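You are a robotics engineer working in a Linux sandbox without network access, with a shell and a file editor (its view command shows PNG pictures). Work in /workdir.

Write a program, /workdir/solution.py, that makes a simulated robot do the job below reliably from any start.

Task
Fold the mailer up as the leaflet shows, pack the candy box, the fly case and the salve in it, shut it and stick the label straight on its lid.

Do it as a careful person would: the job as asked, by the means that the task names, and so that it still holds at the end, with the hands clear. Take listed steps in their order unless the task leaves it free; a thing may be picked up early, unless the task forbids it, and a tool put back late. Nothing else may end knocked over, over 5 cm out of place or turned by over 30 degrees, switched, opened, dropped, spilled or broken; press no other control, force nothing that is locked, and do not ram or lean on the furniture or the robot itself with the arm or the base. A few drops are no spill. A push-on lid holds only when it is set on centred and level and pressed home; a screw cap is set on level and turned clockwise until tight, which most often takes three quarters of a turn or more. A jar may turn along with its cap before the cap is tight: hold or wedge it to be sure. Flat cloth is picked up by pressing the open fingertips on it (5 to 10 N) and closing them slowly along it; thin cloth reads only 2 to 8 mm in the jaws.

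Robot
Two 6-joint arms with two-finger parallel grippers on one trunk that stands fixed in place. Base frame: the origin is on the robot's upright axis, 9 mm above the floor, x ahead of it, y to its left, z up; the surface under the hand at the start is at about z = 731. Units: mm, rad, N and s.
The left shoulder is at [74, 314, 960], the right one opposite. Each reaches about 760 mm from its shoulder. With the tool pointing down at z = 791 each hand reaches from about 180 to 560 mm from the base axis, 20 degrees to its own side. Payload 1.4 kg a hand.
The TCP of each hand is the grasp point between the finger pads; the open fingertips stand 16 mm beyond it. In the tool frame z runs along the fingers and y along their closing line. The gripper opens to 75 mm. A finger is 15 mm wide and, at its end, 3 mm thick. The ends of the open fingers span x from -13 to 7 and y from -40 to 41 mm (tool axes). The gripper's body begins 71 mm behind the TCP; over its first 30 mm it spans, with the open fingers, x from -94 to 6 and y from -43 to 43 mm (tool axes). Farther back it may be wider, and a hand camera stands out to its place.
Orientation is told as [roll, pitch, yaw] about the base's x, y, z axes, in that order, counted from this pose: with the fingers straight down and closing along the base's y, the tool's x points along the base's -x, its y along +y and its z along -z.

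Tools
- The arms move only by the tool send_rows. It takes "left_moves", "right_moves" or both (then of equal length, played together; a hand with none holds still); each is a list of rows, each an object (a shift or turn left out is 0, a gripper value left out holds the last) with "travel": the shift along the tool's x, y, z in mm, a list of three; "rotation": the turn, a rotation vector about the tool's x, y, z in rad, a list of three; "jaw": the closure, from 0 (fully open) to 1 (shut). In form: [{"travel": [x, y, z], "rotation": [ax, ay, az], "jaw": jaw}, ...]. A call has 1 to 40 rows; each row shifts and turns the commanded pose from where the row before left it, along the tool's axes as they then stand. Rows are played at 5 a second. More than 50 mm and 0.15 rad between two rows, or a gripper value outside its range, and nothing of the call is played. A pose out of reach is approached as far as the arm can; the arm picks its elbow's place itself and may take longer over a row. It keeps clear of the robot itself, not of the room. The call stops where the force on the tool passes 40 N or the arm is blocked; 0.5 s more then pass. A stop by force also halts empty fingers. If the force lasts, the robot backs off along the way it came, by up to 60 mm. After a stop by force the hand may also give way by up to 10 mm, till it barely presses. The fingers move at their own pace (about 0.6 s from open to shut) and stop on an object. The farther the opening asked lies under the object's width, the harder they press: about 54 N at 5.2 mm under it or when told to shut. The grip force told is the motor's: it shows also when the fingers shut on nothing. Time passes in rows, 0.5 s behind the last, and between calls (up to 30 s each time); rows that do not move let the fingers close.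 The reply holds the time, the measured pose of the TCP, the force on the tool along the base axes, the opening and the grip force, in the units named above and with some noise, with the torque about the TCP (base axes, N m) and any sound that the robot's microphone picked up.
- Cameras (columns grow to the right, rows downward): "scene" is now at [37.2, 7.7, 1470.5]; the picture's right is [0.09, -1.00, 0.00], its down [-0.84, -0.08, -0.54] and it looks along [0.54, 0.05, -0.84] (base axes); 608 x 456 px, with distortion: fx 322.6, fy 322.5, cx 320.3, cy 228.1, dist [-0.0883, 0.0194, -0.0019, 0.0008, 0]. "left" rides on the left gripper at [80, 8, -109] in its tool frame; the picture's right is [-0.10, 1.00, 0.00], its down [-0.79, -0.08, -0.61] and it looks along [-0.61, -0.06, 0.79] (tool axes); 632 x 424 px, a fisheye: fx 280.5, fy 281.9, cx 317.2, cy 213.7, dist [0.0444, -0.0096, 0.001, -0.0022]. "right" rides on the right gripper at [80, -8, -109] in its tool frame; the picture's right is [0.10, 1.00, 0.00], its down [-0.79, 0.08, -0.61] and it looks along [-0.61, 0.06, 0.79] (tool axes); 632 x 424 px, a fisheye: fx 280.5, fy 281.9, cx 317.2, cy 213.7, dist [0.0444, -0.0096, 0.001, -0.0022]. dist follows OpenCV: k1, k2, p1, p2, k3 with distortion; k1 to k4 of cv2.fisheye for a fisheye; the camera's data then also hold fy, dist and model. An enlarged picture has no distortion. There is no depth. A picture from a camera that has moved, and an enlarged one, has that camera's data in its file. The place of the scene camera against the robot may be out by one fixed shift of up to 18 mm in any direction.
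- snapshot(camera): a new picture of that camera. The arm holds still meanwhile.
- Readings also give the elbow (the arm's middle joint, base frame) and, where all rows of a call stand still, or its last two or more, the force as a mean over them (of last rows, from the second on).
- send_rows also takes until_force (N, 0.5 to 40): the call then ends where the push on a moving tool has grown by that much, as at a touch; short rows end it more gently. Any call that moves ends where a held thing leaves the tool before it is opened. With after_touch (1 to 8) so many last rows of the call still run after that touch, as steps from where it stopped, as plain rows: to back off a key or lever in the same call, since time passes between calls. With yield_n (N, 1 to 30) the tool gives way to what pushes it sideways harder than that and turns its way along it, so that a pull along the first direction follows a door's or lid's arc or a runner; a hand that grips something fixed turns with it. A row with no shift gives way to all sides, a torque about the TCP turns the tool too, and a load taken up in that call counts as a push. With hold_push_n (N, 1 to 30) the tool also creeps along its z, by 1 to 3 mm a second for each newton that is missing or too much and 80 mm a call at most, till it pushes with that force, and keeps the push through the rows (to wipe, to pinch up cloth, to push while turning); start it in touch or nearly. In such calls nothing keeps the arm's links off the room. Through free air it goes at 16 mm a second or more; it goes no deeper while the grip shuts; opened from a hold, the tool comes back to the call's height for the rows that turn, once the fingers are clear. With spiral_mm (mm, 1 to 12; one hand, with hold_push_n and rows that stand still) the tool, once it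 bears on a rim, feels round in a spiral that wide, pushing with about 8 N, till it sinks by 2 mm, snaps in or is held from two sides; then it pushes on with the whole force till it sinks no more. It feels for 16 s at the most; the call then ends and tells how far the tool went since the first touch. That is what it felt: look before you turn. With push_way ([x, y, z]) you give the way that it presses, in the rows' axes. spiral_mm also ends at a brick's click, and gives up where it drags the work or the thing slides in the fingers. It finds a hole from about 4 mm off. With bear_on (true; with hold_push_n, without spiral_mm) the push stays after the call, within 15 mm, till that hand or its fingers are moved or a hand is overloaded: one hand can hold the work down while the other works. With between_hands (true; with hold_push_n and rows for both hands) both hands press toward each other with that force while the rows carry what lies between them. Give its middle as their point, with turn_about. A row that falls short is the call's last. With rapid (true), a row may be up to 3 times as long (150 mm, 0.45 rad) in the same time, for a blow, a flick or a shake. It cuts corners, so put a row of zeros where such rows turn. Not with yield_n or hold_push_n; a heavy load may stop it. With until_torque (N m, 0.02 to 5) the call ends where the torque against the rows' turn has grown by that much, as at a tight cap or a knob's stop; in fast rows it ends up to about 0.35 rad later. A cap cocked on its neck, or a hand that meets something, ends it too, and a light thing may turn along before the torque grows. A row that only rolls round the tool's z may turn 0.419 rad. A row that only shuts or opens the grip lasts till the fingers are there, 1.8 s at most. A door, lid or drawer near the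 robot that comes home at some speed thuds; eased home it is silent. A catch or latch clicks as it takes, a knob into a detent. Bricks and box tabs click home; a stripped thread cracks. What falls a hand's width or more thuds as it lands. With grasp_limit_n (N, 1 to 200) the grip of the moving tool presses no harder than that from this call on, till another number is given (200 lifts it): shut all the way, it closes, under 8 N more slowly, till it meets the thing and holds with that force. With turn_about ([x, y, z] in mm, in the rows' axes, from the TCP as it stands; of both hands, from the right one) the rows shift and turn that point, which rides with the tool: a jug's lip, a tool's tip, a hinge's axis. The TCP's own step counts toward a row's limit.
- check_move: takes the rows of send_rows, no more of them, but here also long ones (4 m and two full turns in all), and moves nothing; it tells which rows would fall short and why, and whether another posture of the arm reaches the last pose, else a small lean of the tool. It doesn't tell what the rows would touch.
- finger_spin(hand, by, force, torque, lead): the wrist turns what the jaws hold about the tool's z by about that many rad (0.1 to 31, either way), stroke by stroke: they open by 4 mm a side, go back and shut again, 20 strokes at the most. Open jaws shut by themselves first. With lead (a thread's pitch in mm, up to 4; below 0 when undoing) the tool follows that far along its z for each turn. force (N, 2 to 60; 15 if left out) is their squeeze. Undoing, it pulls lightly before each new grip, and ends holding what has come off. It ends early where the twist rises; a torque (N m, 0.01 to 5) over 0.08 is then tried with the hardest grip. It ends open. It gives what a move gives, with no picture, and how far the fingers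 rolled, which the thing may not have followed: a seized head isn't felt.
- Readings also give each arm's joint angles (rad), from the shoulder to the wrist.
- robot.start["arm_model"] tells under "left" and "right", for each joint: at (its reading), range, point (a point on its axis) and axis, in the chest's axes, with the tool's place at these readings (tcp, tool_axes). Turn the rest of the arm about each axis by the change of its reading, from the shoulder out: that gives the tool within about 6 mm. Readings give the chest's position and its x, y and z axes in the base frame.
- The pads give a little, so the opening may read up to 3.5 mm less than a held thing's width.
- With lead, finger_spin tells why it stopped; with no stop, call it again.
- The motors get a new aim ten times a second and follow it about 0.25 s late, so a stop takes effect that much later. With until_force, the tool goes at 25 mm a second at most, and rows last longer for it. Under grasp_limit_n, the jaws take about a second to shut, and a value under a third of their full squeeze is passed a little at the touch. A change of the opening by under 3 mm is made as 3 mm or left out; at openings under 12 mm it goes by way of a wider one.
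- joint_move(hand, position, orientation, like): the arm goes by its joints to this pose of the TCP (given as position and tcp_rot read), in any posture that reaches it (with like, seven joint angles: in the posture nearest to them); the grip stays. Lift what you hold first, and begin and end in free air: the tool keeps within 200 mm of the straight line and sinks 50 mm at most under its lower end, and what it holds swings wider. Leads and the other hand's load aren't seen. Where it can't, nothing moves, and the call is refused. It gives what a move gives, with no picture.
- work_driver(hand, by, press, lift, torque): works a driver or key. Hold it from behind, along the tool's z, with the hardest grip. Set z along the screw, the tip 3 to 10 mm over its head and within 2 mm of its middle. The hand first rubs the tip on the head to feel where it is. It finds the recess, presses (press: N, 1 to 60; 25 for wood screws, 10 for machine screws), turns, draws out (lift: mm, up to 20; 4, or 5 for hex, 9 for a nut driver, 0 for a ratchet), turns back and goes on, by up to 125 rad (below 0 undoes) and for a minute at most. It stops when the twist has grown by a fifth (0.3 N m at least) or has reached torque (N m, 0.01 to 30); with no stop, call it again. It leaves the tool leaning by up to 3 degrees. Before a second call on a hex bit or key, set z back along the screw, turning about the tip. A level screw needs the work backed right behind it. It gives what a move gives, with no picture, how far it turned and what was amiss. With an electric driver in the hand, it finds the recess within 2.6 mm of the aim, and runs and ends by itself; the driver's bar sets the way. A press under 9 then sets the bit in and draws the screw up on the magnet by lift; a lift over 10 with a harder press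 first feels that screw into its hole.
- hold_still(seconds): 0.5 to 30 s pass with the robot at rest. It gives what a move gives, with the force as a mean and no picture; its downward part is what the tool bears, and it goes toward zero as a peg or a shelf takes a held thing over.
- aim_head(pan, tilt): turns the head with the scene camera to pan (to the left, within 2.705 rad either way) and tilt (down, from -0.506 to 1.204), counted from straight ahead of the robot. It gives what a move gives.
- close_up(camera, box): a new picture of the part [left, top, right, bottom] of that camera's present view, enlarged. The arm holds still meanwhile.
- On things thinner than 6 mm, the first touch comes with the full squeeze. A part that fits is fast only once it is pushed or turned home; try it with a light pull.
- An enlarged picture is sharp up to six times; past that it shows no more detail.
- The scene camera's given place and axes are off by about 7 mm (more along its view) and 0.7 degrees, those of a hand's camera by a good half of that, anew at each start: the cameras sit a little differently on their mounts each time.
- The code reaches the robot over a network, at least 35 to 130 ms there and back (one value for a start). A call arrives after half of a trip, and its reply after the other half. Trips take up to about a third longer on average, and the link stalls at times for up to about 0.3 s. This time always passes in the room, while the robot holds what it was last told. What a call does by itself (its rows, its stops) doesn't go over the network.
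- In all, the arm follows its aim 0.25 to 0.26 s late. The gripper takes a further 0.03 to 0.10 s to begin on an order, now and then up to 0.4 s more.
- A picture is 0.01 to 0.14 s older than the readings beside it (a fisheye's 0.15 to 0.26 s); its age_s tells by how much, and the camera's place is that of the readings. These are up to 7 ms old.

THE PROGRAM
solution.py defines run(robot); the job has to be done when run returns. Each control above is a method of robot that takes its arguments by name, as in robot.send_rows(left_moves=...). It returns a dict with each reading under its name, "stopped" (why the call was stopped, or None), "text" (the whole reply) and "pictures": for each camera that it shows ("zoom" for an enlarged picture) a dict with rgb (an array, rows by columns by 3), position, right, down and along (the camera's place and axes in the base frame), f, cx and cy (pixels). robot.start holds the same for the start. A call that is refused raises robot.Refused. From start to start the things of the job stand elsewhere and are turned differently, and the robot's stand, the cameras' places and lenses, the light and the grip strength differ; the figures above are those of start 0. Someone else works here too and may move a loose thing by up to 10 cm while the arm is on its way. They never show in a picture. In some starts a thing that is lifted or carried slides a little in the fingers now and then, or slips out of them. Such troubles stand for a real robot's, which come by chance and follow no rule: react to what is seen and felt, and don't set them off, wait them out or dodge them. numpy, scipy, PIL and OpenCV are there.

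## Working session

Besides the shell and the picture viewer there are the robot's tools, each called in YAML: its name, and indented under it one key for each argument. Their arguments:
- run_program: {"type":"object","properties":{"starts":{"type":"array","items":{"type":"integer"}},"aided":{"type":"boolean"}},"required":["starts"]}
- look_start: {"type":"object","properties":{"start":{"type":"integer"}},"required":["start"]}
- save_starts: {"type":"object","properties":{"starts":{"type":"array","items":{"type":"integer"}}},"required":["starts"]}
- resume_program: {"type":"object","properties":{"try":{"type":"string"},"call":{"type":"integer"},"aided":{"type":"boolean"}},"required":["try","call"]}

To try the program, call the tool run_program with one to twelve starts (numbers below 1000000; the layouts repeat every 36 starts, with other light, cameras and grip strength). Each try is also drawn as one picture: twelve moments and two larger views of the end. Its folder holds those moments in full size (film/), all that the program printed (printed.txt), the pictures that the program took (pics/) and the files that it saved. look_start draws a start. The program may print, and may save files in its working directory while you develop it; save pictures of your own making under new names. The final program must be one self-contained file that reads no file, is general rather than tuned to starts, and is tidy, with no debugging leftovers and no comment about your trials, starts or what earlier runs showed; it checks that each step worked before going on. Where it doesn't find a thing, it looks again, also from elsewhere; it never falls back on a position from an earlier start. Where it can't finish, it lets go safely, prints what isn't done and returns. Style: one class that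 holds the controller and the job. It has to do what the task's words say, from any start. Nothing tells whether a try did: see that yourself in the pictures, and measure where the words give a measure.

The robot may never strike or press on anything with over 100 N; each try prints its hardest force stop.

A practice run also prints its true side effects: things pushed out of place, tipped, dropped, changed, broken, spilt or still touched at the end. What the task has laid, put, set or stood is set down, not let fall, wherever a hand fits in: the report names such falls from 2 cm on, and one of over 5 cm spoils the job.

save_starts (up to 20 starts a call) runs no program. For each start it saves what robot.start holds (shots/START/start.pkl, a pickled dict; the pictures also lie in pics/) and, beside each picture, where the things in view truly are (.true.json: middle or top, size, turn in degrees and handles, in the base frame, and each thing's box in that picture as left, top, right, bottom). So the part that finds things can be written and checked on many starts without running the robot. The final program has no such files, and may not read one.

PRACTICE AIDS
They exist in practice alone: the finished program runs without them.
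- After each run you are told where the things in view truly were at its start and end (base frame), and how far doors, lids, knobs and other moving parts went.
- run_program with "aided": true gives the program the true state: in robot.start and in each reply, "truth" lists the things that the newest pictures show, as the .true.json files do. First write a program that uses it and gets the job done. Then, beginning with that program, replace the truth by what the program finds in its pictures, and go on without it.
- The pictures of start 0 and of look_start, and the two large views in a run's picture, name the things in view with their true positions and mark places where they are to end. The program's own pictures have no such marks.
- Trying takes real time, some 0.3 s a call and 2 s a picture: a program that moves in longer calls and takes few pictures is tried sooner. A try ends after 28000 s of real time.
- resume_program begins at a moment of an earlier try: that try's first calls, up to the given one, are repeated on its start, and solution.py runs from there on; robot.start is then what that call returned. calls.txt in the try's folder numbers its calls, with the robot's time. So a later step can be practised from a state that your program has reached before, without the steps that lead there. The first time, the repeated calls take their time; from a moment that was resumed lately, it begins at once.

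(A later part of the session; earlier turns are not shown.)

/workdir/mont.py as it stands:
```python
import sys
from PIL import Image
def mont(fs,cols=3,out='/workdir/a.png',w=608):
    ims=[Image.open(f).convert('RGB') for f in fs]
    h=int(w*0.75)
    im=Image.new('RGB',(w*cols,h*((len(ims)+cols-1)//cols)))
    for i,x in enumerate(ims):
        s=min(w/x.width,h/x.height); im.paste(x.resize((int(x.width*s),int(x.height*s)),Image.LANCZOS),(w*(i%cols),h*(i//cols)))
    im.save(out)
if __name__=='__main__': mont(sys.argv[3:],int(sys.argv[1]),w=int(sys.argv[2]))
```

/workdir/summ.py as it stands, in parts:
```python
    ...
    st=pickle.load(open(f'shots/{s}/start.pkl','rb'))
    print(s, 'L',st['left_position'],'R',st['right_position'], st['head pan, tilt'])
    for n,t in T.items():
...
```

View /workdir/a.png

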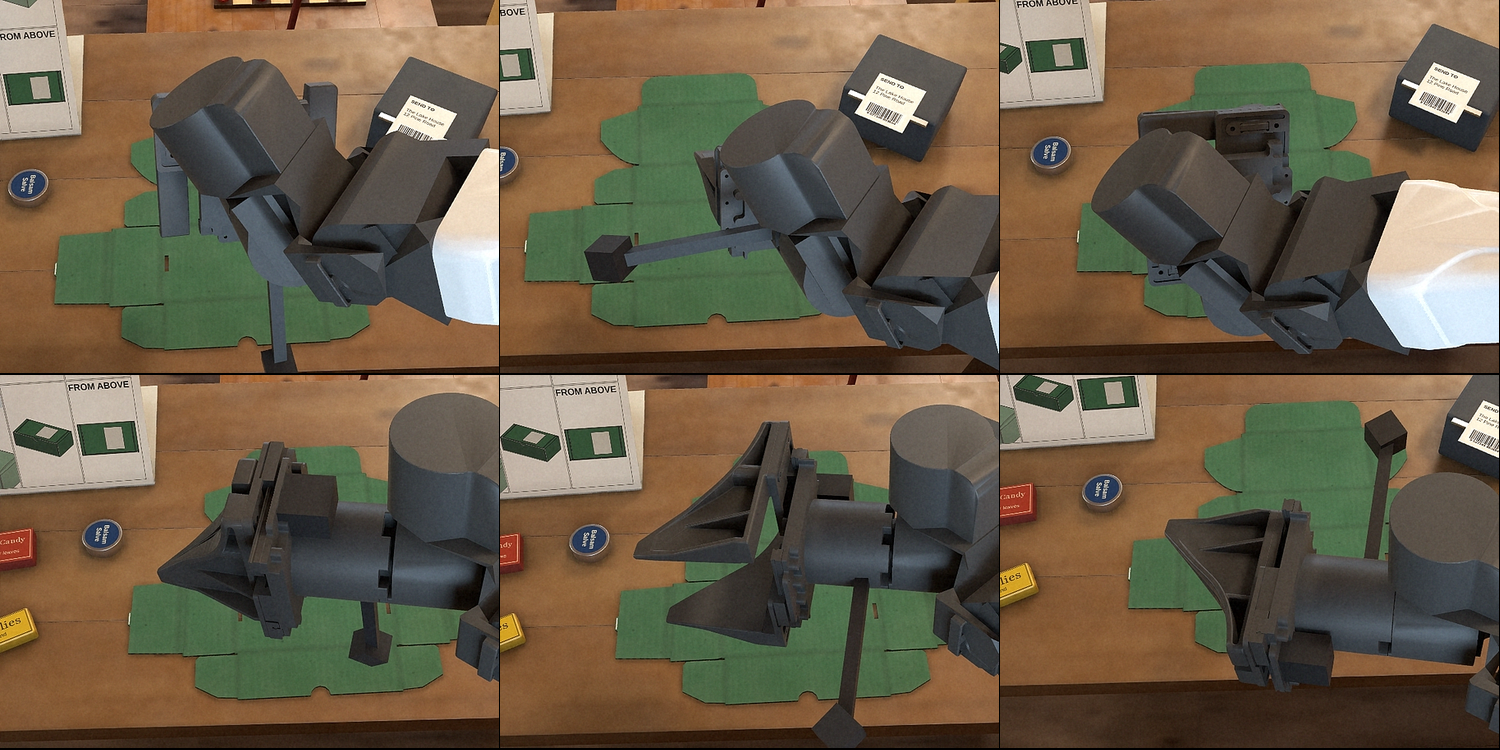

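```bash
cd /workdir && cat > rect.py <<'E'
import json,numpy as np,cv2
from PIL import Image
c=json.load(open('runs/003_start6/pics/006_zoom.json')); im=np.array(Image.open('runs/003_start6/pics/006_zoom.png').convert('RGB'))
print(c)
from scipy.optimize import least_squares
from scipy.spatial.transform import Rotation as Rot
# hand-picked correspondences (in 1.5x picture)
px=np.array([[281,628],[652,607],[157,530],[758,501],[164,356],[724,330],[288,131],[568,119],[34,524],[875,482]])/1.5
P=np.array([[-109,90,1.5],[-109,-90,1.5],[-51.5,158.2,1.5],[-51.5,-158.2,1.5],[51.5,158.2,1.5],[51.5,-158.2,1.5],[209.1,82.2,1.5],[209.1,-82.2,1.5],[-48,214.4,1.5],[-48,-214.4,1.5]])
M=np.array([c['right'],c['down'],c['along']])
def proj(P,x):
    W=Rot.from_rotvec(x[3:]).apply(P)+x[:3]
    d=(W-c['position'])@M.T
    return np.c_[c['cx']+c['f']*d[:,0]/d[:,2],c['cy']+c['f']*d[:,1]/d[:,2]]
r=least_squares(lambda x:np.r_[(proj(P,x)-px).ravel(),x[3:5]*300],[468,-123,740,0,0,-.14]); print(r.x,r.fun.round(1))
s=3.5
v,u=np.mgrid[0:int(390*s),0:int(450*s)]
G=np.c_[(270-v/s).ravel(),(225-u/s).ravel(),np.full(u.size,1.5)]
q=proj(G,r.x).astype(np.float32).reshape(*u.shape,2)
o=cv2.remap(im,q,None,cv2.INTER_CUBIC)
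for x in range(-120,270,20):
    for y in range(-220,225,20): cv2.circle(o,(int((225-y)*s),int((270-x)*s)),1,(255,255,255),-1)
    cv2.putText(o,str(x),(0,int((270-x)*s)),0,.45,(255,255,0))
for y in range(-220,225,20): cv2.putText(o,str(y),(int((225-y)*s),12),0,.45,(255,255,0))
Image.fromarray(o).save('a.png')
o=cv2.remap(im,q,None,cv2.INTER_CUBIC).astype(float)
m=(cv2.GaussianBlur(o[...,1]-o[...,0],(0,0),1.5)>12).astype(np.uint8)
cs,_=cv2.findContours(m,cv2.RETR_CCOMP,cv2.CHAIN_APPROX_NONE)
for k in sorted(cs,key=cv2.contourArea)[::-1][:4]:
    a=cv2.approxPolyDP(k,3,True)[:,0]
    print([(round(270-b/s,1),round(225-a_/s,1)) for a_,b in a.tolist()])
E
python3 rect.py
```

```text
{'position': [36.5, -16.9, 1471.2], 'right': [-0.2007, -0.9797, 0.0], 'down': [-0.8216, 0.1683, -0.5446], 'along': [0.5335, -0.1093, -0.8387], 'f': 1091.6, 'cx': 277.4, 'cy': 256.7, 'age_s': 0.033}
[ 4.78081939e+02 -1.26808736e+02  7.29844993e+02 -1.46046542e-04
 -8.47464263e-03 -1.45507173e-01] [ 2.6 -2.8 -2.6 -1.3 -4.9 -2.   4.4 -3.  -5.7  1.9  5.7  1.3  1.8  1.3
 -2.1  1.6  3.5  1.6 -2.7  2.1 -0.  -2.5]
[(260.3, 63.6), (255.1, 71.6), (245.4, 77.0), (235.1, 78.1), (212.0, 77.9), (210.0, 79.9), (209.7, 82.7), (203.4, 84.1), (189.4, 124.1), (185.4, 131.9), (156.9, 132.4), (146.9, 127.3), (132.9, 116.7), (124.0, 108.1), (116.6, 96.1), (113.7, 85.0), (112.0, 84.4), (110.3, 87.0), (110.0, 91.0), (107.7, 93.3), (106.0, 114.7), (92.0, 138.4), (59.7, 139.0), (55.4, 134.7), (56.3, 128.1), (55.7, 125.6), (54.3, 125.6), (52.6, 153.0), (48.3, 155.9), (45.4, 216.4), (11.1, 217.0), (8.3, 218.7), (-7.4, 219.0), (-11.7, 217.0), (-45.1, 216.7), (-48.3, 157.9), (-49.7, 155.0), (-52.6, 154.1), (-53.1, 102.1), (-51.7, 95.9), (-53.4, 93.0), (-55.7, 94.1), (-55.1, 135.9), (-58.6, 139.0), (-91.7, 139.3), (-106.0, 115.0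), (-107.4, 95.0), (-109.7, 91.6), (-109.4, 13.0), (-104.0, 10.7), (-100.6, 7.6), (-98.6, 1.9), (-100.6, -5.9), (-103.7, -9.0), (-109.7, -11.9), (-109.7, -88.4), (-107.4, -93.6), (-105.7, -113.6), (-91.4, -137.9), (-58.9, -138.1), (-54.6, -134.4), (-55.4, -93.3), (-54.3, -91.3), (-52.3, -92.1), (-51.4, -95.6), (-52.9, -100.7), (-52.6, -152.7), (-48.3, -155.6), (-44.9, -215.6), (-10.3, -216.4), (-7.4, -218.1), (9.1, -217.6), (11.7, -216.1), (45.4, -215.9), (47.4, -196.1), (48.9, -154.4), (53.1, -152.1), (55.1, -122.1), (56.3, -122.4), (56.6, -125.0), (56.3, -134.4), (60.0, -137.9), (92.9, -137.6), (106.3, -114.7), (108.0, -93.3), (110.9, -89.9), (110.9, -85.6), (112.3, -83.9), (114.9, -86.4), (119.1, -99.6), (124.9, -107.3), (134.0, -116.4), (152.9, -129.9), (158.3, -131.9), (186.0, -131.6), (187.4, -130.4), (202.3, -86.4), (204.6, -83.0), (209.7, -82.7), (211.1, -78.1), (212.9, -77.3), (242.6, -77.3), (249.4, -75.6), (254.3, -72.7), (260.3, -65.3), (262.3, -56.1), (262.0, 55.3)]
[(11.7, 89.9), (11.4, 87.0), (9.4, 85.6), (-9.4, 85.9), (-11.1, 87.6), (-11.1, 90.1), (-9.1, 91.9), (8.0, 91.9)]
[(11.7, -86.4), (11.4, -89.3), (8.0, -90.4), (-7.7, -90.4), (-10.6, -88.7), (-10.6, -85.9), (-7.7, -84.4), (6.9, -84.4)]
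[(53.4, -91.3), (56.0, -92.7), (55.1, -103.9), (52.3, -95.0)]
```

View /workdir/a.png

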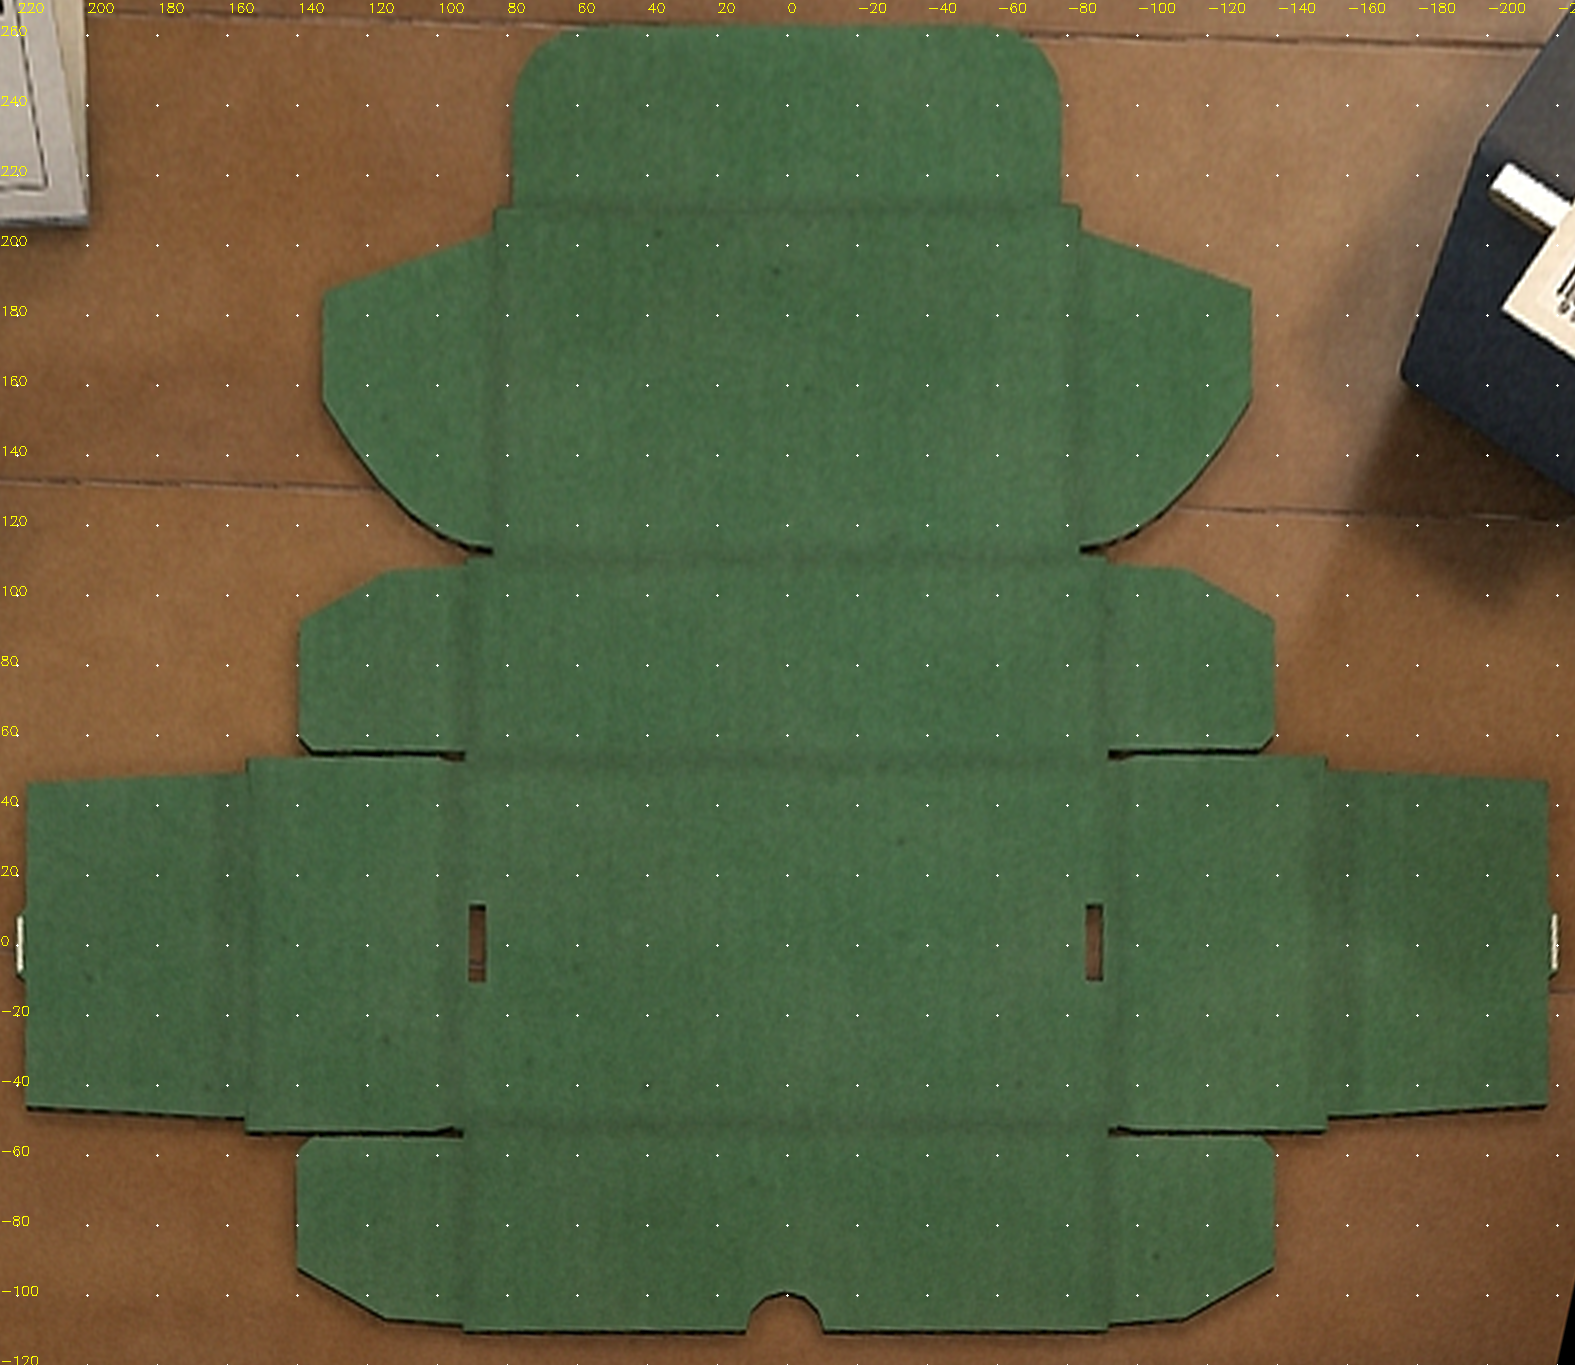

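```bash
cd /workdir && cat > base.py <<'E'
import numpy as np
import cv2
from scipy.optimize import least_squares
from scipy.spatial.transform import Rotation as Rot

DOWN = np.diag([-1.0, 1.0, -1.0])
HANDS = ("left", "right")
TIP = 16.0


def unit(v):
    v = np.asarray(v, float)
    return v / np.linalg.norm(v, axis=-1, keepdims=True)


def turn(axis, degrees):
    return cv2.Rodrigues(unit(axis) * np.radians(degrees))[0]


def frame(place=(0, 0, 0), axes=None):
    T = np.eye(4)
    T[:3, 3] = place
    if axes is not None:
        T[:3, :3] = axes
    return T


def small(x):
    """The frame for a shift and a rotation vector."""
    return frame(x[:3], cv2.Rodrigues(np.array(x[3:6], float))[0])


def rotvec(R):
    return Rot.from_matrix(R[:3, :3]).as_rotvec()


def inv(T):
    return frame(-T[:3, :3].T @ T[:3, 3], T[:3, :3].T)


def put(T, points):
    return np.asarray(points, float) @ T[:3, :3].T + T[:3, 3]


def about(point, axis, degrees):
    R = turn(axis, degrees)
    return frame(np.asarray(point, float) - R @ point, R)


def between(A, B, t):
    R = cv2.Rodrigues(rotvec(A[:3, :3].T @ B[:3, :3]) * t)[0]
    return frame(A[:3, 3] + t * (B[:3, 3] - A[:3, 3]), A[:3, :3] @ R)


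def camera_frame(pic):
    return frame(pic["position"], Rot.from_matrix(np.array([pic["right"], pic["down"], pic["along"]]).T).as_matrix())


def project(pic, points):
    """Pixels of points that are given in the camera's frame."""
    x, y, z = np.moveaxis(np.asarray(points, float), -1, 0)
    k = pic.get("dist")
    if pic.get("model") == "fisheye":
        r = np.maximum(np.hypot(x, y), 1e-9)
        a = np.minimum(np.arctan2(r, z), 1.5)
        s = a * (1 + k[0] * a**2 + k[1] * a**4 + k[2] * a**6 + k[3] * a**8) / r
        u, v = x * s, y * s
    else:
        u, v = x / np.maximum(z, 1.0), y / np.maximum(z, 1.0)
        if k is not None:
            q = u * u + v * v
            s = 1 + k[0] * q + k[1] * q * q + k[4] * q**3
            u, v = (u * s + 2 * k[2] * u * v + k[3] * (q + 2 * u * u),
                    v * s + k[2] * (q + 2 * v * v) + 2 * k[3] * u * v)
    return np.stack([pic["cx"] + pic["f"] * u, pic["cy"] + pic.get("fy", pic["f"]) * v], -1)


def rays(pic, pixels):
    """Unit rays in the camera's frame through pixels."""
    p = np.asarray(pixels, float).reshape(-1, 1, 2)
    K = np.array([[pic["f"], 0, pic["cx"]], [0, pic.get("fy", pic["f"]), pic["cy"]], [0, 0, 1]])
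    k = np.array(pic.get("dist", np.zeros(5)), float)
    undo = cv2.fisheye.undistortPoints if pic.get("model") == "fisheye" else cv2.undistortPoints
    return unit(np.c_[undo(p, K, k)[:, 0], np.ones(len(p))])


def sample(image, pixels):
    p = np.asarray(pixels, np.float32)
    out = cv2.remap(image, p.reshape(-1, p.shape[-2], 2), None, cv2.INTER_LINEAR)
    return out.reshape(p.shape[:-1] + image.shape[2:])


JOINTS = [0, 1, 3, 4, 5, 6]


def arm_model(start, hand):
    m = start["arm_model"][hand]
    chest = np.array(start["chest position"])
    return dict(at=np.array(m["at"])[JOINTS], range=np.array(m["range"])[JOINTS],
                point=np.array(m["point"])[JOINTS] + chest, axis=unit(np.array(m["axis"])[JOINTS]),
                tool=frame(m["tcp"] + chest, Rot.from_matrix(np.array(m["tool_axes"]).T).as_matrix()))


def forward(arm, q):
    """The tool's frame, its Jacobian and the joints' places."""
    T = np.eye(4)
    axes, points = [], []
    for p, a, angle in zip(arm["point"], arm["axis"], q - arm["at"]):
        axes.append(T[:3, :3] @ a)
        points.append(put(T, p))
        R = cv2.Rodrigues(a * angle)[0]
        T = T @ frame(p - R @ p, R)
    T = T @ arm["tool"]
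    axes, points = np.array(axes), np.array(points)
    return T, np.vstack([np.cross(axes, T[:3, 3] - points).T, axes.T]), points


def inverse(arm, goal, q):
    """Joint angles near q for a tool frame, and by how much (mm) they miss it."""
    weight = np.array([1, 1, 1, 200, 200, 200.0])
    for _ in range(40):
        T, J, _ = forward(arm, q)
        miss = weight * np.r_[goal[:3, 3] - T[:3, 3], cv2.Rodrigues(goal[:3, :3] @ T[:3, :3].T)[0].ravel()]
        if np.linalg.norm(miss) < 0.05:
            break
        J = J * weight[:, None]
        step = np.linalg.solve(J.T @ J + 20 * np.eye(6), J.T @ miss)
        q = np.clip(q + step * min(1, 0.4 / np.abs(step).max()), *arm["range"].T)
    return q, float(np.linalg.norm(miss))
E
cat > dev.py <<'E'
import pickle, time
from PIL import Image
class Dev:
    def __init__(s, robot):
        s.robot=robot; s.r=robot.start; s.log=[]
        s.cmd={h:s.read(h) for h in HANDS}
    def read(s,h): return frame(s.r[h+'_position'],Rot.from_euler('xyz',s.r[h+'_tcp_rot']).as_matrix()@DOWN)
    def move(s,left=None,right=None,step=40,ang=0.13,jaw={},wait=0,**kw):
        paths={h:(p if isinstance(p,list) else [p]) for h,p in (('left',left),('right',right)) if p is not None}
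        n=max([len(p) for p in paths.values()]+[1])
        for h in jaw: paths.setdefault(h,[s.cmd[h]]*n)
        rows={h:[] for h in paths}
        for i in range(n):
            k=1
            for h,p in paths.items():
                D=inv(s.cmd[h])@p[i]; k=max(k,int(np.ceil(np.linalg.norm(D[:3,3])/step)),int(np.ceil(np.linalg.norm(rotvec(D))/ang)))
            for h,p in paths.items():
                A=s.cmd[h]
                for j in range(k):
                    B=between(A,p[i],(j+1)/k); D=inv(s.cmd[h])@B; s.cmd[h]=B
                    rows[h].append(dict(travel=D[:3,3].tolist(),rotation=rotvec(D).tolist()))
        for h in jaw: rows[h][0]['jaw']=jaw[h]
        for h in rows: rows[h]+=[{}]*wait
        for i in range(0,len(rows[h]),40):
            s.r=s.robot.send_rows(**{h+'_moves':v[i:i+40] for h,v in rows.items()},**kw)
            if s.r['stopped']: print('STOP',s.r['stopped']); break
        for l in s.r['text'].split('\n'):
            if not l.startswith(('left','right','clock','chest','head')): print('  !',l)
    def zoom(s,P,half=60):
        c=s.scene; u,v=project(c,put(inv(camera_frame(c)),P))
        r=s.robot.close_up(camera='scene',box=[int(u-half),int(v-half*.75),int(u+half),int(v+half*.75)])
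        s.truth={t['name']:t for t in r.get('truth',[])}
        return r['pictures']['zoom']
E
cat > e1.py <<'E'
def run(robot):
    d=Dev(robot); d.scene=robot.start['pictures']['scene']
    m=[t for t in robot.start['truth'] if t['name']=='mailer'][0]
    M=frame(m['centre'],turn([0,0,1],m['yaw']+90))
    arms={h:arm_model(robot.start,h) for h in HANDS}
    park={'left':frame([250,430,1000],DOWN),'right':frame([250,-430,1000],DOWN)}
    d.move(**park)
    out=dict(M=M,arms=arms,zoom=d.zoom(put(M,[60,0,0]),110),data=[])
    rng=np.random.default_rng(0)
    for h,sg in (('left',1),('right',-1)):
        q=np.array(d.r[h+'_joint angles'])[JOINTS]; n=0
        while n<22:
            P=put(M,[rng.uniform(-80,60),sg*rng.uniform(-40,160),rng.uniform(90,150)])
            R=turn([1,0,0],-sg*rng.uniform(-10,45))@turn([0,1,0],-rng.uniform(-10,40))@turn([0,0,1],-sg*rng.uniform(-50,130))@DOWN
            G=frame(P,R); q1=q; ok=True
            for t in np.linspace(0,1,8):
                q1,e=inverse(arms[h],between(d.cmd[h],G,t),q1); ok&=e<1
            if not ok: continue
            q=q1; n+=1
            d.move(**{h:G},jaw={h:[0,1,.5][n%3]},wait=3)
            pic=robot.snapshot(camera=h)['pictures'][h]
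            out['data'].append(dict(h=h,cmd=G,qc=q,r={k:v for k,v in d.r.items() if k.startswith(h)},pic=pic))
        d.move(**{h:park[h]})
    pickle.dump(out,open('cal.pkl','wb'))
E
cat base.py dev.py e1.py > solution.py
```

```text
(no output)
```

run_program:
  starts: [1,4,9]
  aided: true

```text
start 1: the program ran to its end; ended at 157 s after 92 calls; force stops 0; side effects: none; picture: runs/005_start1/film.png
truly, at the start (base frame, mm): mailer middle [334.0, -14.0, 750.0], turned -82.0 degrees; candy box middle [303.0, 291.0, 757.0], turned 119.0 degrees; mailer inside top [338.0, -13.0, 752.0], turned -82.0 degrees; fly case middle [405.0, 400.0, 757.0], turned 48.0 degrees; salve middle [405.0, 266.0, 757.0], turned -130.0 degrees; label middle [383.0, -327.0, 824.0], turned -67.0 degrees; mailer front wall middle [255.0, -25.0, 750.0], turned to 0.0 degrees (shut 90.0, open 0.0); mailer left inner wall middle [307.0, 170.0, 750.0], turned to -0.0 degrees (shut 90.0, open 0.0); mailer right front ear middle [272.0, -137.0, 750.0], turned to -0.0 degrees (shut 90.0, open 0.0); mailer left wall top middle [312.0, 139.0, 750.0], turned to -0.0 degrees (shut 90.0, open 0.0); mailer right outer wall middle [352.0, -135.0, 750.0], turned to -0.0 degrees (shut 90.0, open 0.0); mailer left outer wall middle [317.0, 107.0, 750.0], turned to -0.0 degrees (shut 90.0, open 0.0); mailer right wall top middle [356.0, -167.0, 750.0], turned to -0.0 degrees (shut 90.0, open 0.0); mailer left front ear middle [240.0, 86.0, 750.0], turned to -0.0 degrees (shut 90.0, open 0.0); mailer left back ear middle [396.0, 109.0, 750.0], turned to 0.0 degrees (shut 90.0, open 0.0); mailer back wall middle [414.0, -2.0, 750.0], turned to -0.0 degrees (shut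 90.0, open 0.0)
truly, at the end (base frame, mm): mailer middle [334.0, -14.0, 750.0], turned -82.0 degrees; candy box middle [303.0, 291.0, 757.0], turned 119.0 degrees; mailer inside top [338.0, -13.0, 752.0], turned -82.0 degrees; fly case middle [405.0, 400.0, 757.0], turned 48.0 degrees; salve middle [405.0, 266.0, 757.0], turned -130.0 degrees; label middle [383.0, -327.0, 824.0], turned -67.0 degrees; label feeder middle [425.0, -309.0, 786.0], turned -67.0 degrees; mailer right inner wall middle [361.0, -198.0, 750.0], turned to -0.0 degrees (shut 90.0, open 0.0); mailer leaflet middle [575.0, 409.0, 882.0], turned -84.0 degrees; mailer left inner wall middle [307.0, 170.0, 750.0], turned to -0.0 degrees (shut 90.0, open 0.0); mailer right wall top middle [356.0, -167.0, 750.0], turned to -0.0 degrees (shut 90.0, open 0.0); mailer left wall top middle [312.0, 139.0, 750.0], turned to -0.0 degrees (shut 90.0, open 0.0); mailer right front ear middle [272.0, -137.0, 750.0], turned to -0.0 degrees (shut 90.0, open 0.0); mailer right outer wall middle [352.0, -135.0, 750.0], turned to -0.0 degrees (shut 90.0, open 0.0); mailer left outer wall middle [317.0, 107.0, 750.0], turned to -0.0 degrees (shut 90.0, open 0.0); mailer left front ear middle [240.0, 86.0, 750.0], turned to -0.0 degrees (shut 90.0, open 0.0)
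truly, parts that move: mailer front wall turns from 90 (shut) to 0 (open) degrees: 0 at the start, 0 to 0 on the way, 0 at the end; mailer left inner wall turns from 90 (shut) to 0 (open) degrees: -0 at the start, -0 to -0 on the way, -0 at the end; mailer right front ear turns from 90 (shut) to 0 (open) degrees: -0 at the start, -0 to -0 on the way, -0 at the end; mailer left wall top turns from 90 (shut) to 0 (open) degrees: -0 at the start, -0 to -0 on the way, -0 at the end; mailer right outer wall turns from 90 (shut) to 0 (open) degrees: -0 at the start, -0 to -0 on the way, -0 at the end; mailer left outer wall turns from 90 (shut) to 0 (open) degrees: -0 at the start, -0 to -0 on the way, -0 at the end; mailer right wall top turns from 90 (shut) to 0 (open) degrees: -0 at the start, -0 to -0 on the way, -0 at the end; mailer left front ear turns from 90 (shut) to 0 (open) degrees: -0 at the start, -0 to -0 on the way, -0 at the end

start 4: the program ran to its end; ended at 152 s after 92 calls; force stops 0; side effects: none; picture: runs/005_start4/film.png
truly, at the start (base frame, mm): mailer middle [414.0, 31.0, 736.0], turned -102.0 degrees; candy box middle [530.0, 332.0, 743.0], turned 128.0 degrees; mailer inside top [418.0, 30.0, 737.0], turned -102.0 degrees; fly case middle [339.0, 345.0, 743.0], turned -138.0 degrees; salve middle [320.0, 243.0, 743.0], turned 101.0 degrees; label middle [468.0, -217.0, 810.0], turned -122.0 degrees; mailer left front ear middle [359.0, 157.0, 736.0], turned to -0.0 degrees (shut 90.0, open 0.0); mailer left inner wall middle [452.0, 214.0, 736.0], turned to -0.0 degrees (shut 90.0, open 0.0); mailer left wall top middle [445.0, 183.0, 736.0], turned to -0.0 degrees (shut 90.0, open 0.0); mailer left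 outer wall middle [439.0, 151.0, 736.0], turned to -0.0 degrees (shut 90.0, open 0.0); label feeder middle [506.0, -241.0, 772.0], turned -122.0 degrees; mailer front wall middle [336.0, 47.0, 736.0], turned to 0.0 degrees (shut 90.0, open 0.0); mailer left back ear middle [514.0, 126.0, 736.0], turned to 0.0 degrees (shut 90.0, open 0.0); mailer right inner wall middle [377.0, -151.0, 736.0], turned to -0.0 degrees (shut 90.0, open 0.0); mailer back wall middle [493.0, 15.0, 736.0], turned to -0.0 degrees (shut 90.0, open 0.0); mailer left lid wing middle [591.0, 100.0, 736.0], turned to 0.0 degrees (shut 90.0, open 0.0)
truly, at the end (base frame, mm): mailer middle [414.0, 31.0, 736.0], turned -102.0 degrees; candy box middle [530.0, 332.0, 743.0], turned 128.0 degrees; mailer inside top [418.0, 30.0, 737.0], turned -102.0 degrees; fly case middle [339.0, 345.0, 743.0], turned -138.0 degrees; salve middle [320.0, 243.0, 743.0], turned 101.0 degrees; label middle [468.0, -217.0, 810.0], turned -122.0 degrees; mailer left front ear middle [359.0, 157.0, 736.0], turned to -0.0 degrees (shut 90.0, open 0.0); mailer left inner wall middle [452.0, 214.0, 736.0], turned to -0.0 degrees (shut 90.0, open 0.0); label feeder middle [506.0, -241.0, 772.0], turned -122.0 degrees; mailer right inner wall middle [377.0, -151.0, 736.0], turned to -0.0 degrees (shut 90.0, open 0.0); mailer left wall top middle [445.0, 183.0, 736.0], turned to -0.0 degrees (shut 90.0, open 0.0); mailer left outer wall middle [439.0, 151.0, 736.0], turned to -0.0 degrees (shut 90.0, open 0.0); mailer right wall top middle [383.0, -120.0, 736.0], turned to -0.0 degrees (shut 90.0, open 0.0)
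truly, parts that move: mailer left front ear turns from 90 (shut) to 0 (open) degrees: -0 at the start, -0 to -0 on the way, -0 at the end; mailer left inner wall turns from 90 (shut) to 0 (open) degrees: -0 at the start, -0 to -0 on the way, -0 at the end; mailer left wall top turns from 90 (shut) to 0 (open) degrees: -0 at the start, -0 to -0 on the way, -0 at the end; mailer left outer wall turns from 90 (shut) to 0 (open) degrees: -0 at the start, -0 to -0 on the way, -0 at the end; mailer front wall turns from 90 (shut) to 0 (open) degrees: 0 at the start, 0 to 0 on the way, 0 at the end; mailer left back ear turns from 90 (shut) to 0 (open) degrees: 0 at the start, 0 to 0 on the way, 0 at the end; mailer right inner wall turns from 90 (shut) to 0 (open) degrees: -0 at the start, -0 to -0 on the way, -0 at the end; mailer back wall turns from 90 (shut) to 0 (open) degrees: -0 at the start, -0 to -0 on the way, -0 at the end

start 9: the program ran to its end; ended at 160 s after 92 calls; force stops 0; side effects: none; picture: runs/005_start9/film.png
truly, at the start (base frame, mm): mailer middle [466.0, -45.0, 741.0], turned -86.0 degrees; candy box middle [498.0, 421.0, 748.0], turned 57.0 degrees; mailer inside top [470.0, -44.0, 742.0], turned -86.0 degrees; fly case middle [532.0, 279.0, 748.0], turned 175.0 degrees; salve middle [419.0, 302.0, 748.0], turned 92.0 degrees; label middle [478.0, -323.0, 814.0], turned -120.0 degrees; mailer left inner wall middle [454.0, 141.0, 741.0], turned to -0.0 degrees (shut 90.0, open 0.0); mailer left front ear middle [380.0, 62.0, 741.0], turned to -0.0 degrees (shut 90.0, open 0.0); mailer left wall top middle [456.0, 110.0, 741.0], turned to -0.0 degrees (shut 90.0, open 0.0); mailer left outer wall middle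 [458.0, 78.0, 741.0], turned to -0.0 degrees (shut 90.0, open 0.0); label feeder middle [517.0, -345.0, 777.0], turned -120.0 degrees; mailer left back ear middle [538.0, 73.0, 741.0], turned to 0.0 degrees (shut 90.0, open 0.0); mailer front wall middle [386.0, -50.0, 741.0], turned to 0.0 degrees (shut 90.0, open 0.0); mailer right inner wall middle [479.0, -230.0, 741.0], turned to -0.0 degrees (shut 90.0, open 0.0); mailer right front ear middle [395.0, -162.0, 741.0], turned to -0.0 degrees (shut 90.0, open 0.0); mailer left lid wing middle [619.0, 69.0, 741.0], turned to 0.0 degrees (shut 90.0, open 0.0)
truly, at the end (base frame, mm): mailer middle [466.0, -45.0, 741.0], turned -86.0 degrees; candy box middle [498.0, 421.0, 748.0], turned 57.0 degrees; mailer inside top [470.0, -44.0, 742.0], turned -86.0 degrees; fly case middle [532.0, 279.0, 748.0], turned 175.0 degrees; salve middle [419.0, 302.0, 748.0], turned 92.0 degrees; label middle [478.0, -323.0, 814.0], turned -120.0 degrees; label feeder middle [517.0, -345.0, 777.0], turned -120.0 degrees; mailer right inner wall middle [479.0, -230.0, 741.0], turned to -0.0 degrees (shut 90.0, open 0.0); mailer right front ear middle [395.0, -162.0, 741.0], turned to -0.0 degrees (shut 90.0, open 0.0); mailer right wall top middle [477.0, -199.0, 741.0], turned to -0.0 degrees (shut 90.0, open 0.0); mailer right outer wall middle [474.0, -167.0, 741.0], turned to -0.0 degrees (shut 90.0, open 0.0); mailer left inner wall middle [454.0, 141.0, 741.0], turned to -0.0 degrees (shut 90.0, open 0.0)
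truly, parts that move: mailer left inner wall turns from 90 (shut) to 0 (open) degrees: -0 at the start, -0 to -0 on the way, -0 at the end; mailer left front ear turns from 90 (shut) to 0 (open) degrees: -0 at the start, -0 to -0 on the way, -0 at the end; mailer left wall top turns from 90 (shut) to 0 (open) degrees: -0 at the start, -0 to -0 on the way, -0 at the end; mailer left outer wall turns from 90 (shut) to 0 (open) degrees: -0 at the start, -0 to -0 on the way, -0 at the end; mailer left back ear turns from 90 (shut) to 0 (open) degrees: 0 at the start, 0 to 0 on the way, 0 at the end; mailer front wall turns from 90 (shut) to 0 (open) degrees: 0 at the start, 0 to 0 on the way, 0 at the end; mailer right inner wall turns from 90 (shut) to 0 (open) degrees: -0 at the start, -0 to -0 on the way, -0 at the end; mailer right front ear turns from 90 (shut) to 0 (open) degrees: -0 at the start, -0 to -0 on the way, -0 at the end
```

```bash
cd /workdir; ls runs; python3 mont.py 3 500 $(ls runs/*_start4/pics/0*[lr]*.png | sed -n '4,6p;30,32p')
```

```text
003_start6
004_start6
005_start1
005_start4
005_start9
```

View /workdir/a.png

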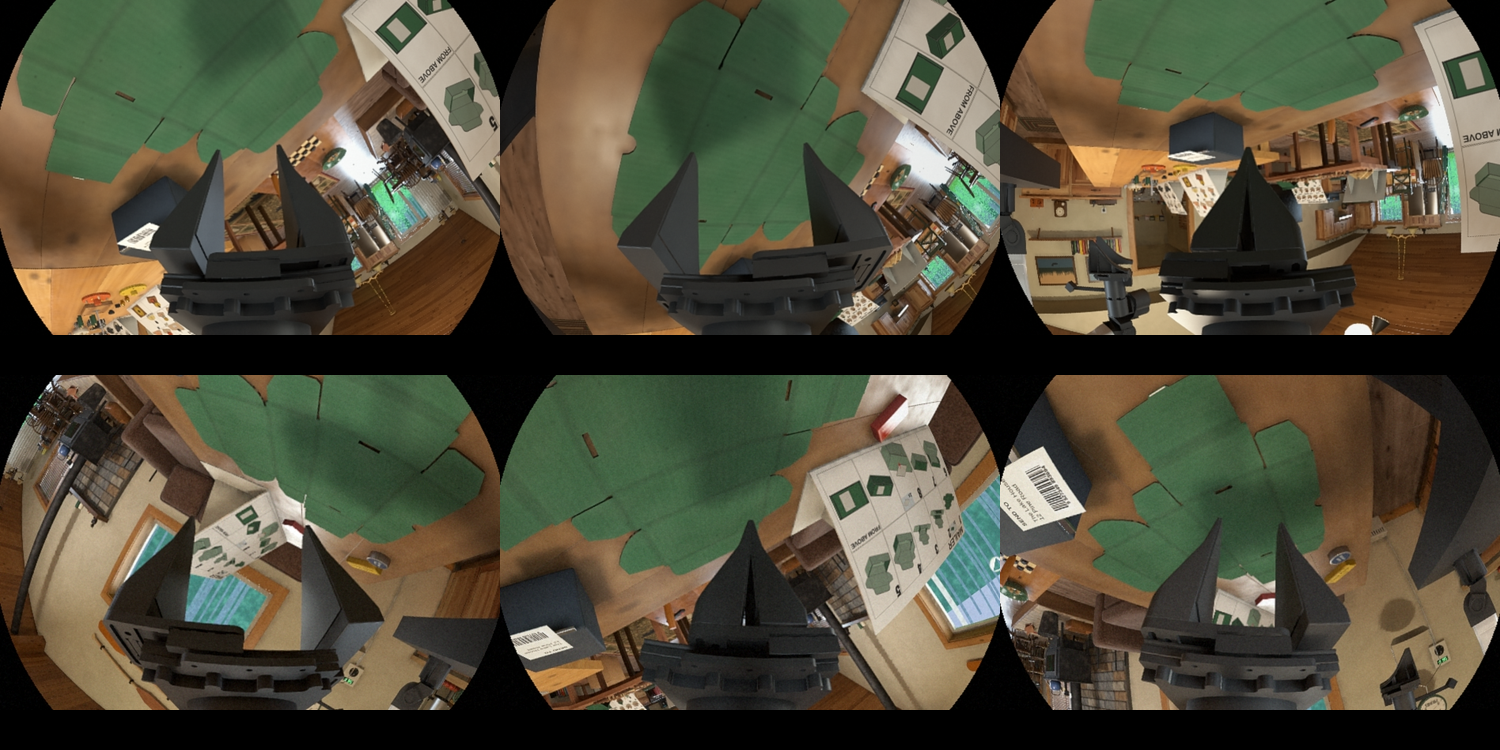

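```bash
cd /workdir && cat > vis.py <<'E'
HALF_OUTLINE = [(-98.5, 0), (-100.5, 6.5), (-104.5, 10), (-109, 11.3), (-109, 90), (-107, 92), (-105.5, 113),
                (-91.5, 136.5), (-58.5, 136.5), (-55, 133), (-52.5, 135), (-52.5, 151.3), (-48.5, 152), (-45, 213.5),
                (45, 213.5), (48.5, 152), (52.5, 151.3), (52.5, 135), (55, 133), (58.5, 136.5), (91.5, 136.5),
                (105.5, 113), (107, 92), (111.5, 82.2), (116, 94.5), (124, 106), (133, 115), (146, 125), (156, 130),
                (185.5, 130), (202, 82.2), (209.1, 82.2), (209.5, 76.7), (241, 76.7), (248.5, 75.2), (255, 71),
                (259.3, 64.5), (260.8, 56.7)]
OUTLINE = np.array(HALF_OUTLINE + [(x, -y) for x, y in HALF_OUTLINE[:0:-1]], float)


def along_edges(polygon, spacing=5.0):
    """Points on the longer edges of a clockwise polygon, with their outward normals."""
    points, normals = [], []
    for a, b in zip(polygon, np.roll(polygon, -1, 0)):
        length = np.linalg.norm(b - a)
        n = int((length - 2) / spacing)
        for t in (np.arange(n) + 1) / (n + 1):
            points.append([*(a + t * (b - a)), 0])
            normals.append([(a[1] - b[1]) / length, (b[0] - a[0]) / length, 0])
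    return np.array(points), np.array(normals)


def greenness(pic):
    if "green" not in pic:
        rgb = cv2.GaussianBlur(pic["rgb"].astype(np.float32), (0, 0), 0.7)
        pic["green"] = (rgb[..., 1] - rgb[..., 0]) / (rgb[..., 1] + rgb[..., 0] + 20)
    return pic["green"]


def find_edges(pic, T, points, normals, reach):
    """Where green gives way to wood near the projected points: pixels, normals, which were found."""
    P = put(T, points)
    p = project(pic, P)
    t = unit(project(pic, put(T, points + np.cross(normals, [0, 0, 1]))) - p + 1e-9)
    n = np.c_[t[:, 1], -t[:, 0]]
    n *= np.sign(np.sum(n * (project(pic, put(T, points + normals)) - p), 1))[:, None]
    s = np.arange(-reach - 3, reach + 3.1, 0.5)
    g = sample(greenness(pic), p[:, None] + s[:, None] * n[:, None])
    inside, outside = g[:, :-12], g[:, 12:]
    score = (g[:, 4:-8] - g[:, 8:-4]) * (inside > 0.06) * (outside < -0.025)
    k = np.argmax(score * (1 - 0.3 * np.abs(s[6:-6]) / reach), 1)
    i = np.arange(len(p))
    window = g[i[:, None], k[:, None] + np.arange(13)]
    share = (window - window[:, -1:]) / np.maximum(window[:, :1] - window[:, -1:], 1e-3)
    offset = s[k] + 0.5 * (np.clip(share, 0, 1).sum(1) - 0.5)
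    return p + offset[:, None] * n, n, (score[i, k] > 0.05) & (unit(P)[:, 2] > 0.45)


def fit_outline(pic, T, reaches=(25, 15, 8, 4, 3)):
    """The flat blank's frame in the camera's, from a guess T; also how many edge points agree."""
    points, normals = along_edges(OUTLINE)
    points[:, 2] = np.where(np.sum((inv(T)[:3, 3] - points) * normals, 1) > 0, 0.0, 1.5)
    x = np.zeros(6)
    for reach in reaches:
        q, n, ok = find_edges(pic, small(x) @ T, points, normals, reach)

        def miss(x):
            d = np.sum((project(pic, put(small(x) @ T, points[ok])) - q[ok]) * n[ok], 1)
            return np.r_[d, x[:3] / 15, x[3:] / 0.08]
        fit = least_squares(miss, x, loss="cauchy", f_scale=reach / 4, x_scale=[1, 1, 1, .005, .005, .005])
        x = fit.x
    return small(x) @ T, int(np.sum(np.abs(fit.fun[:-6]) < 1)), fit, (points[ok],q[ok],n[ok])
E
cat > an1.py <<'E'
exec(open('base.py').read()); exec(open('vis.py').read())
import pickle
np.set_printoptions(precision=1,suppress=True,linewidth=200)
ALL={}
for s in (1,4,9):
    D=pickle.load(open(f'runs/005_start{s}/cal.pkl','rb')); M=D['M']
    z=D['zoom']; T,n,f,_=fit_outline(z,inv(camera_frame(z))@M); W=camera_frame(z)@T
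    print(s,'scene',W[:3,3]-M[:3,3],np.degrees(rotvec(W@inv(M))),n,len(f.fun),np.median(np.abs(f.fun)))
    for i,d in enumerate(D['data']):
        h=d['h'];C=camera_frame(d['pic']); T,n,f,obs=fit_outline(d['pic'],inv(C)@M); Ct=M@inv(T)
        H=frame(d['r'][h+'_position'],Rot.from_euler('xyz',d['r'][h+'_tcp_rot']).as_matrix()@DOWN)
        Ht=Ct@inv(C)@H; d.update(C=C,Ct=Ct,H=H,n=n,nn=len(f.fun)-6,obs=obs)
        if s==4 and i%2: print(h,n,len(f.fun)-6,'tcp err',Ht[:3,3]-H[:3,3],'rot(world)',np.degrees(rotvec(Ht@inv(H))),'tool',(inv(H)@Ht)[:3,3],np.degrees(rotvec(inv(H)@Ht)),'dq',1000*(np.array(d['r'][h+'_joint angles'])[JOINTS]-d['qc']))
    ALL[s]=D
pickle.dump(ALL,open('cal_all.pkl','wb'))
E
python3 an1.py
```

```text
1 scene [-0.9 -5.7  6.1] [ 0.  -0.  -0.1] 258 267 0.2566824438137621
4 scene [ -5.5 -23.4  22.6] [-0.5 -0.3 -0.1] 258 264 0.21553029465552276
left 160 160 tcp err [-3.4  5.7 -1. ] rot(world) [ 1.9 -0.6  1.5] tool [ 6.5  1.3 -1. ] [-2.1  1.4 -0.3] dq [  5.6 -11.5  12.6  -1.    9.   -6.4]
left 179 179 tcp err [-2.8  5.  -7.5] rot(world) [2.  1.9 2. ] tool [9.3 0.3 0.8] [-1.1  2.7 -1.8] dq [  7.1  16.5 -10.4  15.5   8.   -8.5]
left 201 203 tcp err [-3.6  1.8 -2.2] rot(world) [1.9 1.3 1.6] tool [4.2 1.6 0.7] [-2.2  1.3 -1.2] dq [ 9.4 12.8 11.1 -9.9 -0.6 13.4]
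left 161 161 tcp err [-1.5  2.6 -4.3] rot(world) [0.9 0.9 1.8] tool [1.  4.5 2.6] [-1.8 -0.5 -1.1] dq [ -2.3   8.1  -2.1  -9.2  -9.3 -10.7]
left 177 177 tcp err [-0.4  9.1 -3.1] rot(world) [3.2 0.6 2. ] tool [ 9.2  2.9 -0.5] [-1.4  3.1 -1.8] dq [-8.  16.  -0.4  1.3 -8.9  6.1]
left 176 176 tcp err [ 1.6  6.1 -1.2] rot(world) [1.9 0.6 1.9] tool [ 5.8 -2.6  0.4] [ 1.6  1.8 -1.2] dq [ 3.8 11.8  7.   1.6  9.2  3.3]
left 210 210 tcp err [-1.6  5.  -4.2] rot(world) [3.2 2.  0.9] tool [ 6.7 -0.7 -0. ] [ 0.5  3.1 -2.2] dq [ 4.7 -2.6 -1.8 -9.2  6.5  2.6]
left 191 194 tcp err [-2.9 -0.3 -3.5] rot(world) [1.7 2.7 1.1] tool [3.4 2.1 2.2] [-2.4  1.3 -1.9] dq [  4.4   9.4 -10.3  -7.3   8.  -19.2]
left 161 161 tcp err [-0.3  4.  -2.4] rot(world) [1.3 0.  1.6] tool [-1.6  3.6  2.5] [-1.5 -1.2 -0.9] dq [ -7.1  10.   -1.7 -13.5  -8.4 -10.9]
left 210 211 tcp err [-3.4  3.1 -2.6] rot(world) [2.7 1.3 1.3] tool [3.1 4.2 1.1] [-2.9  0.4 -1.4] dq [  6.  -21.2  25.3 -18.5  11.1   9. ]
left 186 186 tcp err [-3.2  5.3 -2.2] rot(world) [1.8 0.6 2.1] tool [ 6.6 -0.3 -0.7] [-1.1  2.4 -0.9] dq [ 4.8 12.6 -4.6  9.4  8.   8.3]
right 179 180 tcp err [-0.3  3.8  5.4] rot(world) [-0.5 -5.6  4.5] tool [-6.1 -1.1 -2.2] [ 2.1 -0.5 -6.9] dq [  5.2  14.8  -3.3 -19.    7.1  11.8]
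right 231 231 tcp err [-0.1  8.3  2.9] rot(world) [ 0.6 -2.8  5.7] tool [-8.3 -2.2 -1.8] [ 2.2 -0.4 -6. ] dq [  2.4  14.   -8.9 -10.4  -7.6   9.7]
right 186 186 tcp err [-3.3 -0.4  6.5] rot(world) [-3.  -5.2  3.1] tool [-4.1  0.2 -6. ] [ 1.7 -1.1 -6.4] dq [-5.5  9.6 -3.1 10.  -6.2  6.6]
right 200 202 tcp err [-1.9  2.8 -0.4] rot(world) [ 0.9 -4.4  5.4] tool [-0.4  3.   1.4] [ 1.  -2.  -6.7] dq [ 1.  17.3  5.4 -2.9 -3.7  5.4]
right 158 158 tcp err [-7.4  5.9  2.3] rot(world) [-1.9 -1.5  5.3] tool [ 7.2  4.3 -4.9] [-0.7 -1.4 -5.6] dq [ 2.8 13.  -4.7 -3.9 -8.9 -4.9]
right 182 183 tcp err [-3.   3.2 -1.2] rot(world) [ 1.3 -5.   5.2] tool [1.7 3.1 2.9] [ 0.2 -1.9 -7. ] dq [ 4.7 19.1 -9.9 16.3  8.9 -7.8]
right 226 226 tcp err [-5.8  4.4  1.9] rot(world) [-0.9 -4.4  5. ] tool [ 6.9  2.5 -1.4] [-1.4 -1.4 -6.4] dq [ -5.6 -18.   15.9  -6.5   0.1  -6.4]
right 137 138 tcp err [1.4 5.2 7.4] rot(world) [-0.7 -4.9  4.3] tool [-5.4 -6.8 -2.9] [ 1.9  0.3 -6.3] dq [-4.   4.4 -9.  19.5  6.1 11.9]
right 184 187 tcp err [-5.3  1.6  0.6] rot(world) [-0.5 -5.8  4.8] tool [ 5.   2.5 -0.4] [-0.3 -2.  -7.3] dq [  4.3 -10.6   9.9  -0.3   6.2  -6.1]
right 184 185 tcp err [-7.4  3.5  3. ] rot(world) [-2.4 -2.4  4.7] tool [ 5.9  2.8 -5.7] [-0.6 -1.6 -5.5] dq [ -8.9  12.   11.7  -7.3 -13.7   8.8]
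right 188 190 tcp err [-3.2  5.4  8.9] rot(world) [-2.4 -4.5  4.3] tool [-7.2 -5.1 -6.2] [ 2.1  0.4 -6.3] dq [ 2.7 10.8 -1.8 10.9  6.7  8.5]
9 scene [ 4.  -0.7 -6.7] [ 0.   1.1 -0.5] 258 264 0.1824939349449603
```

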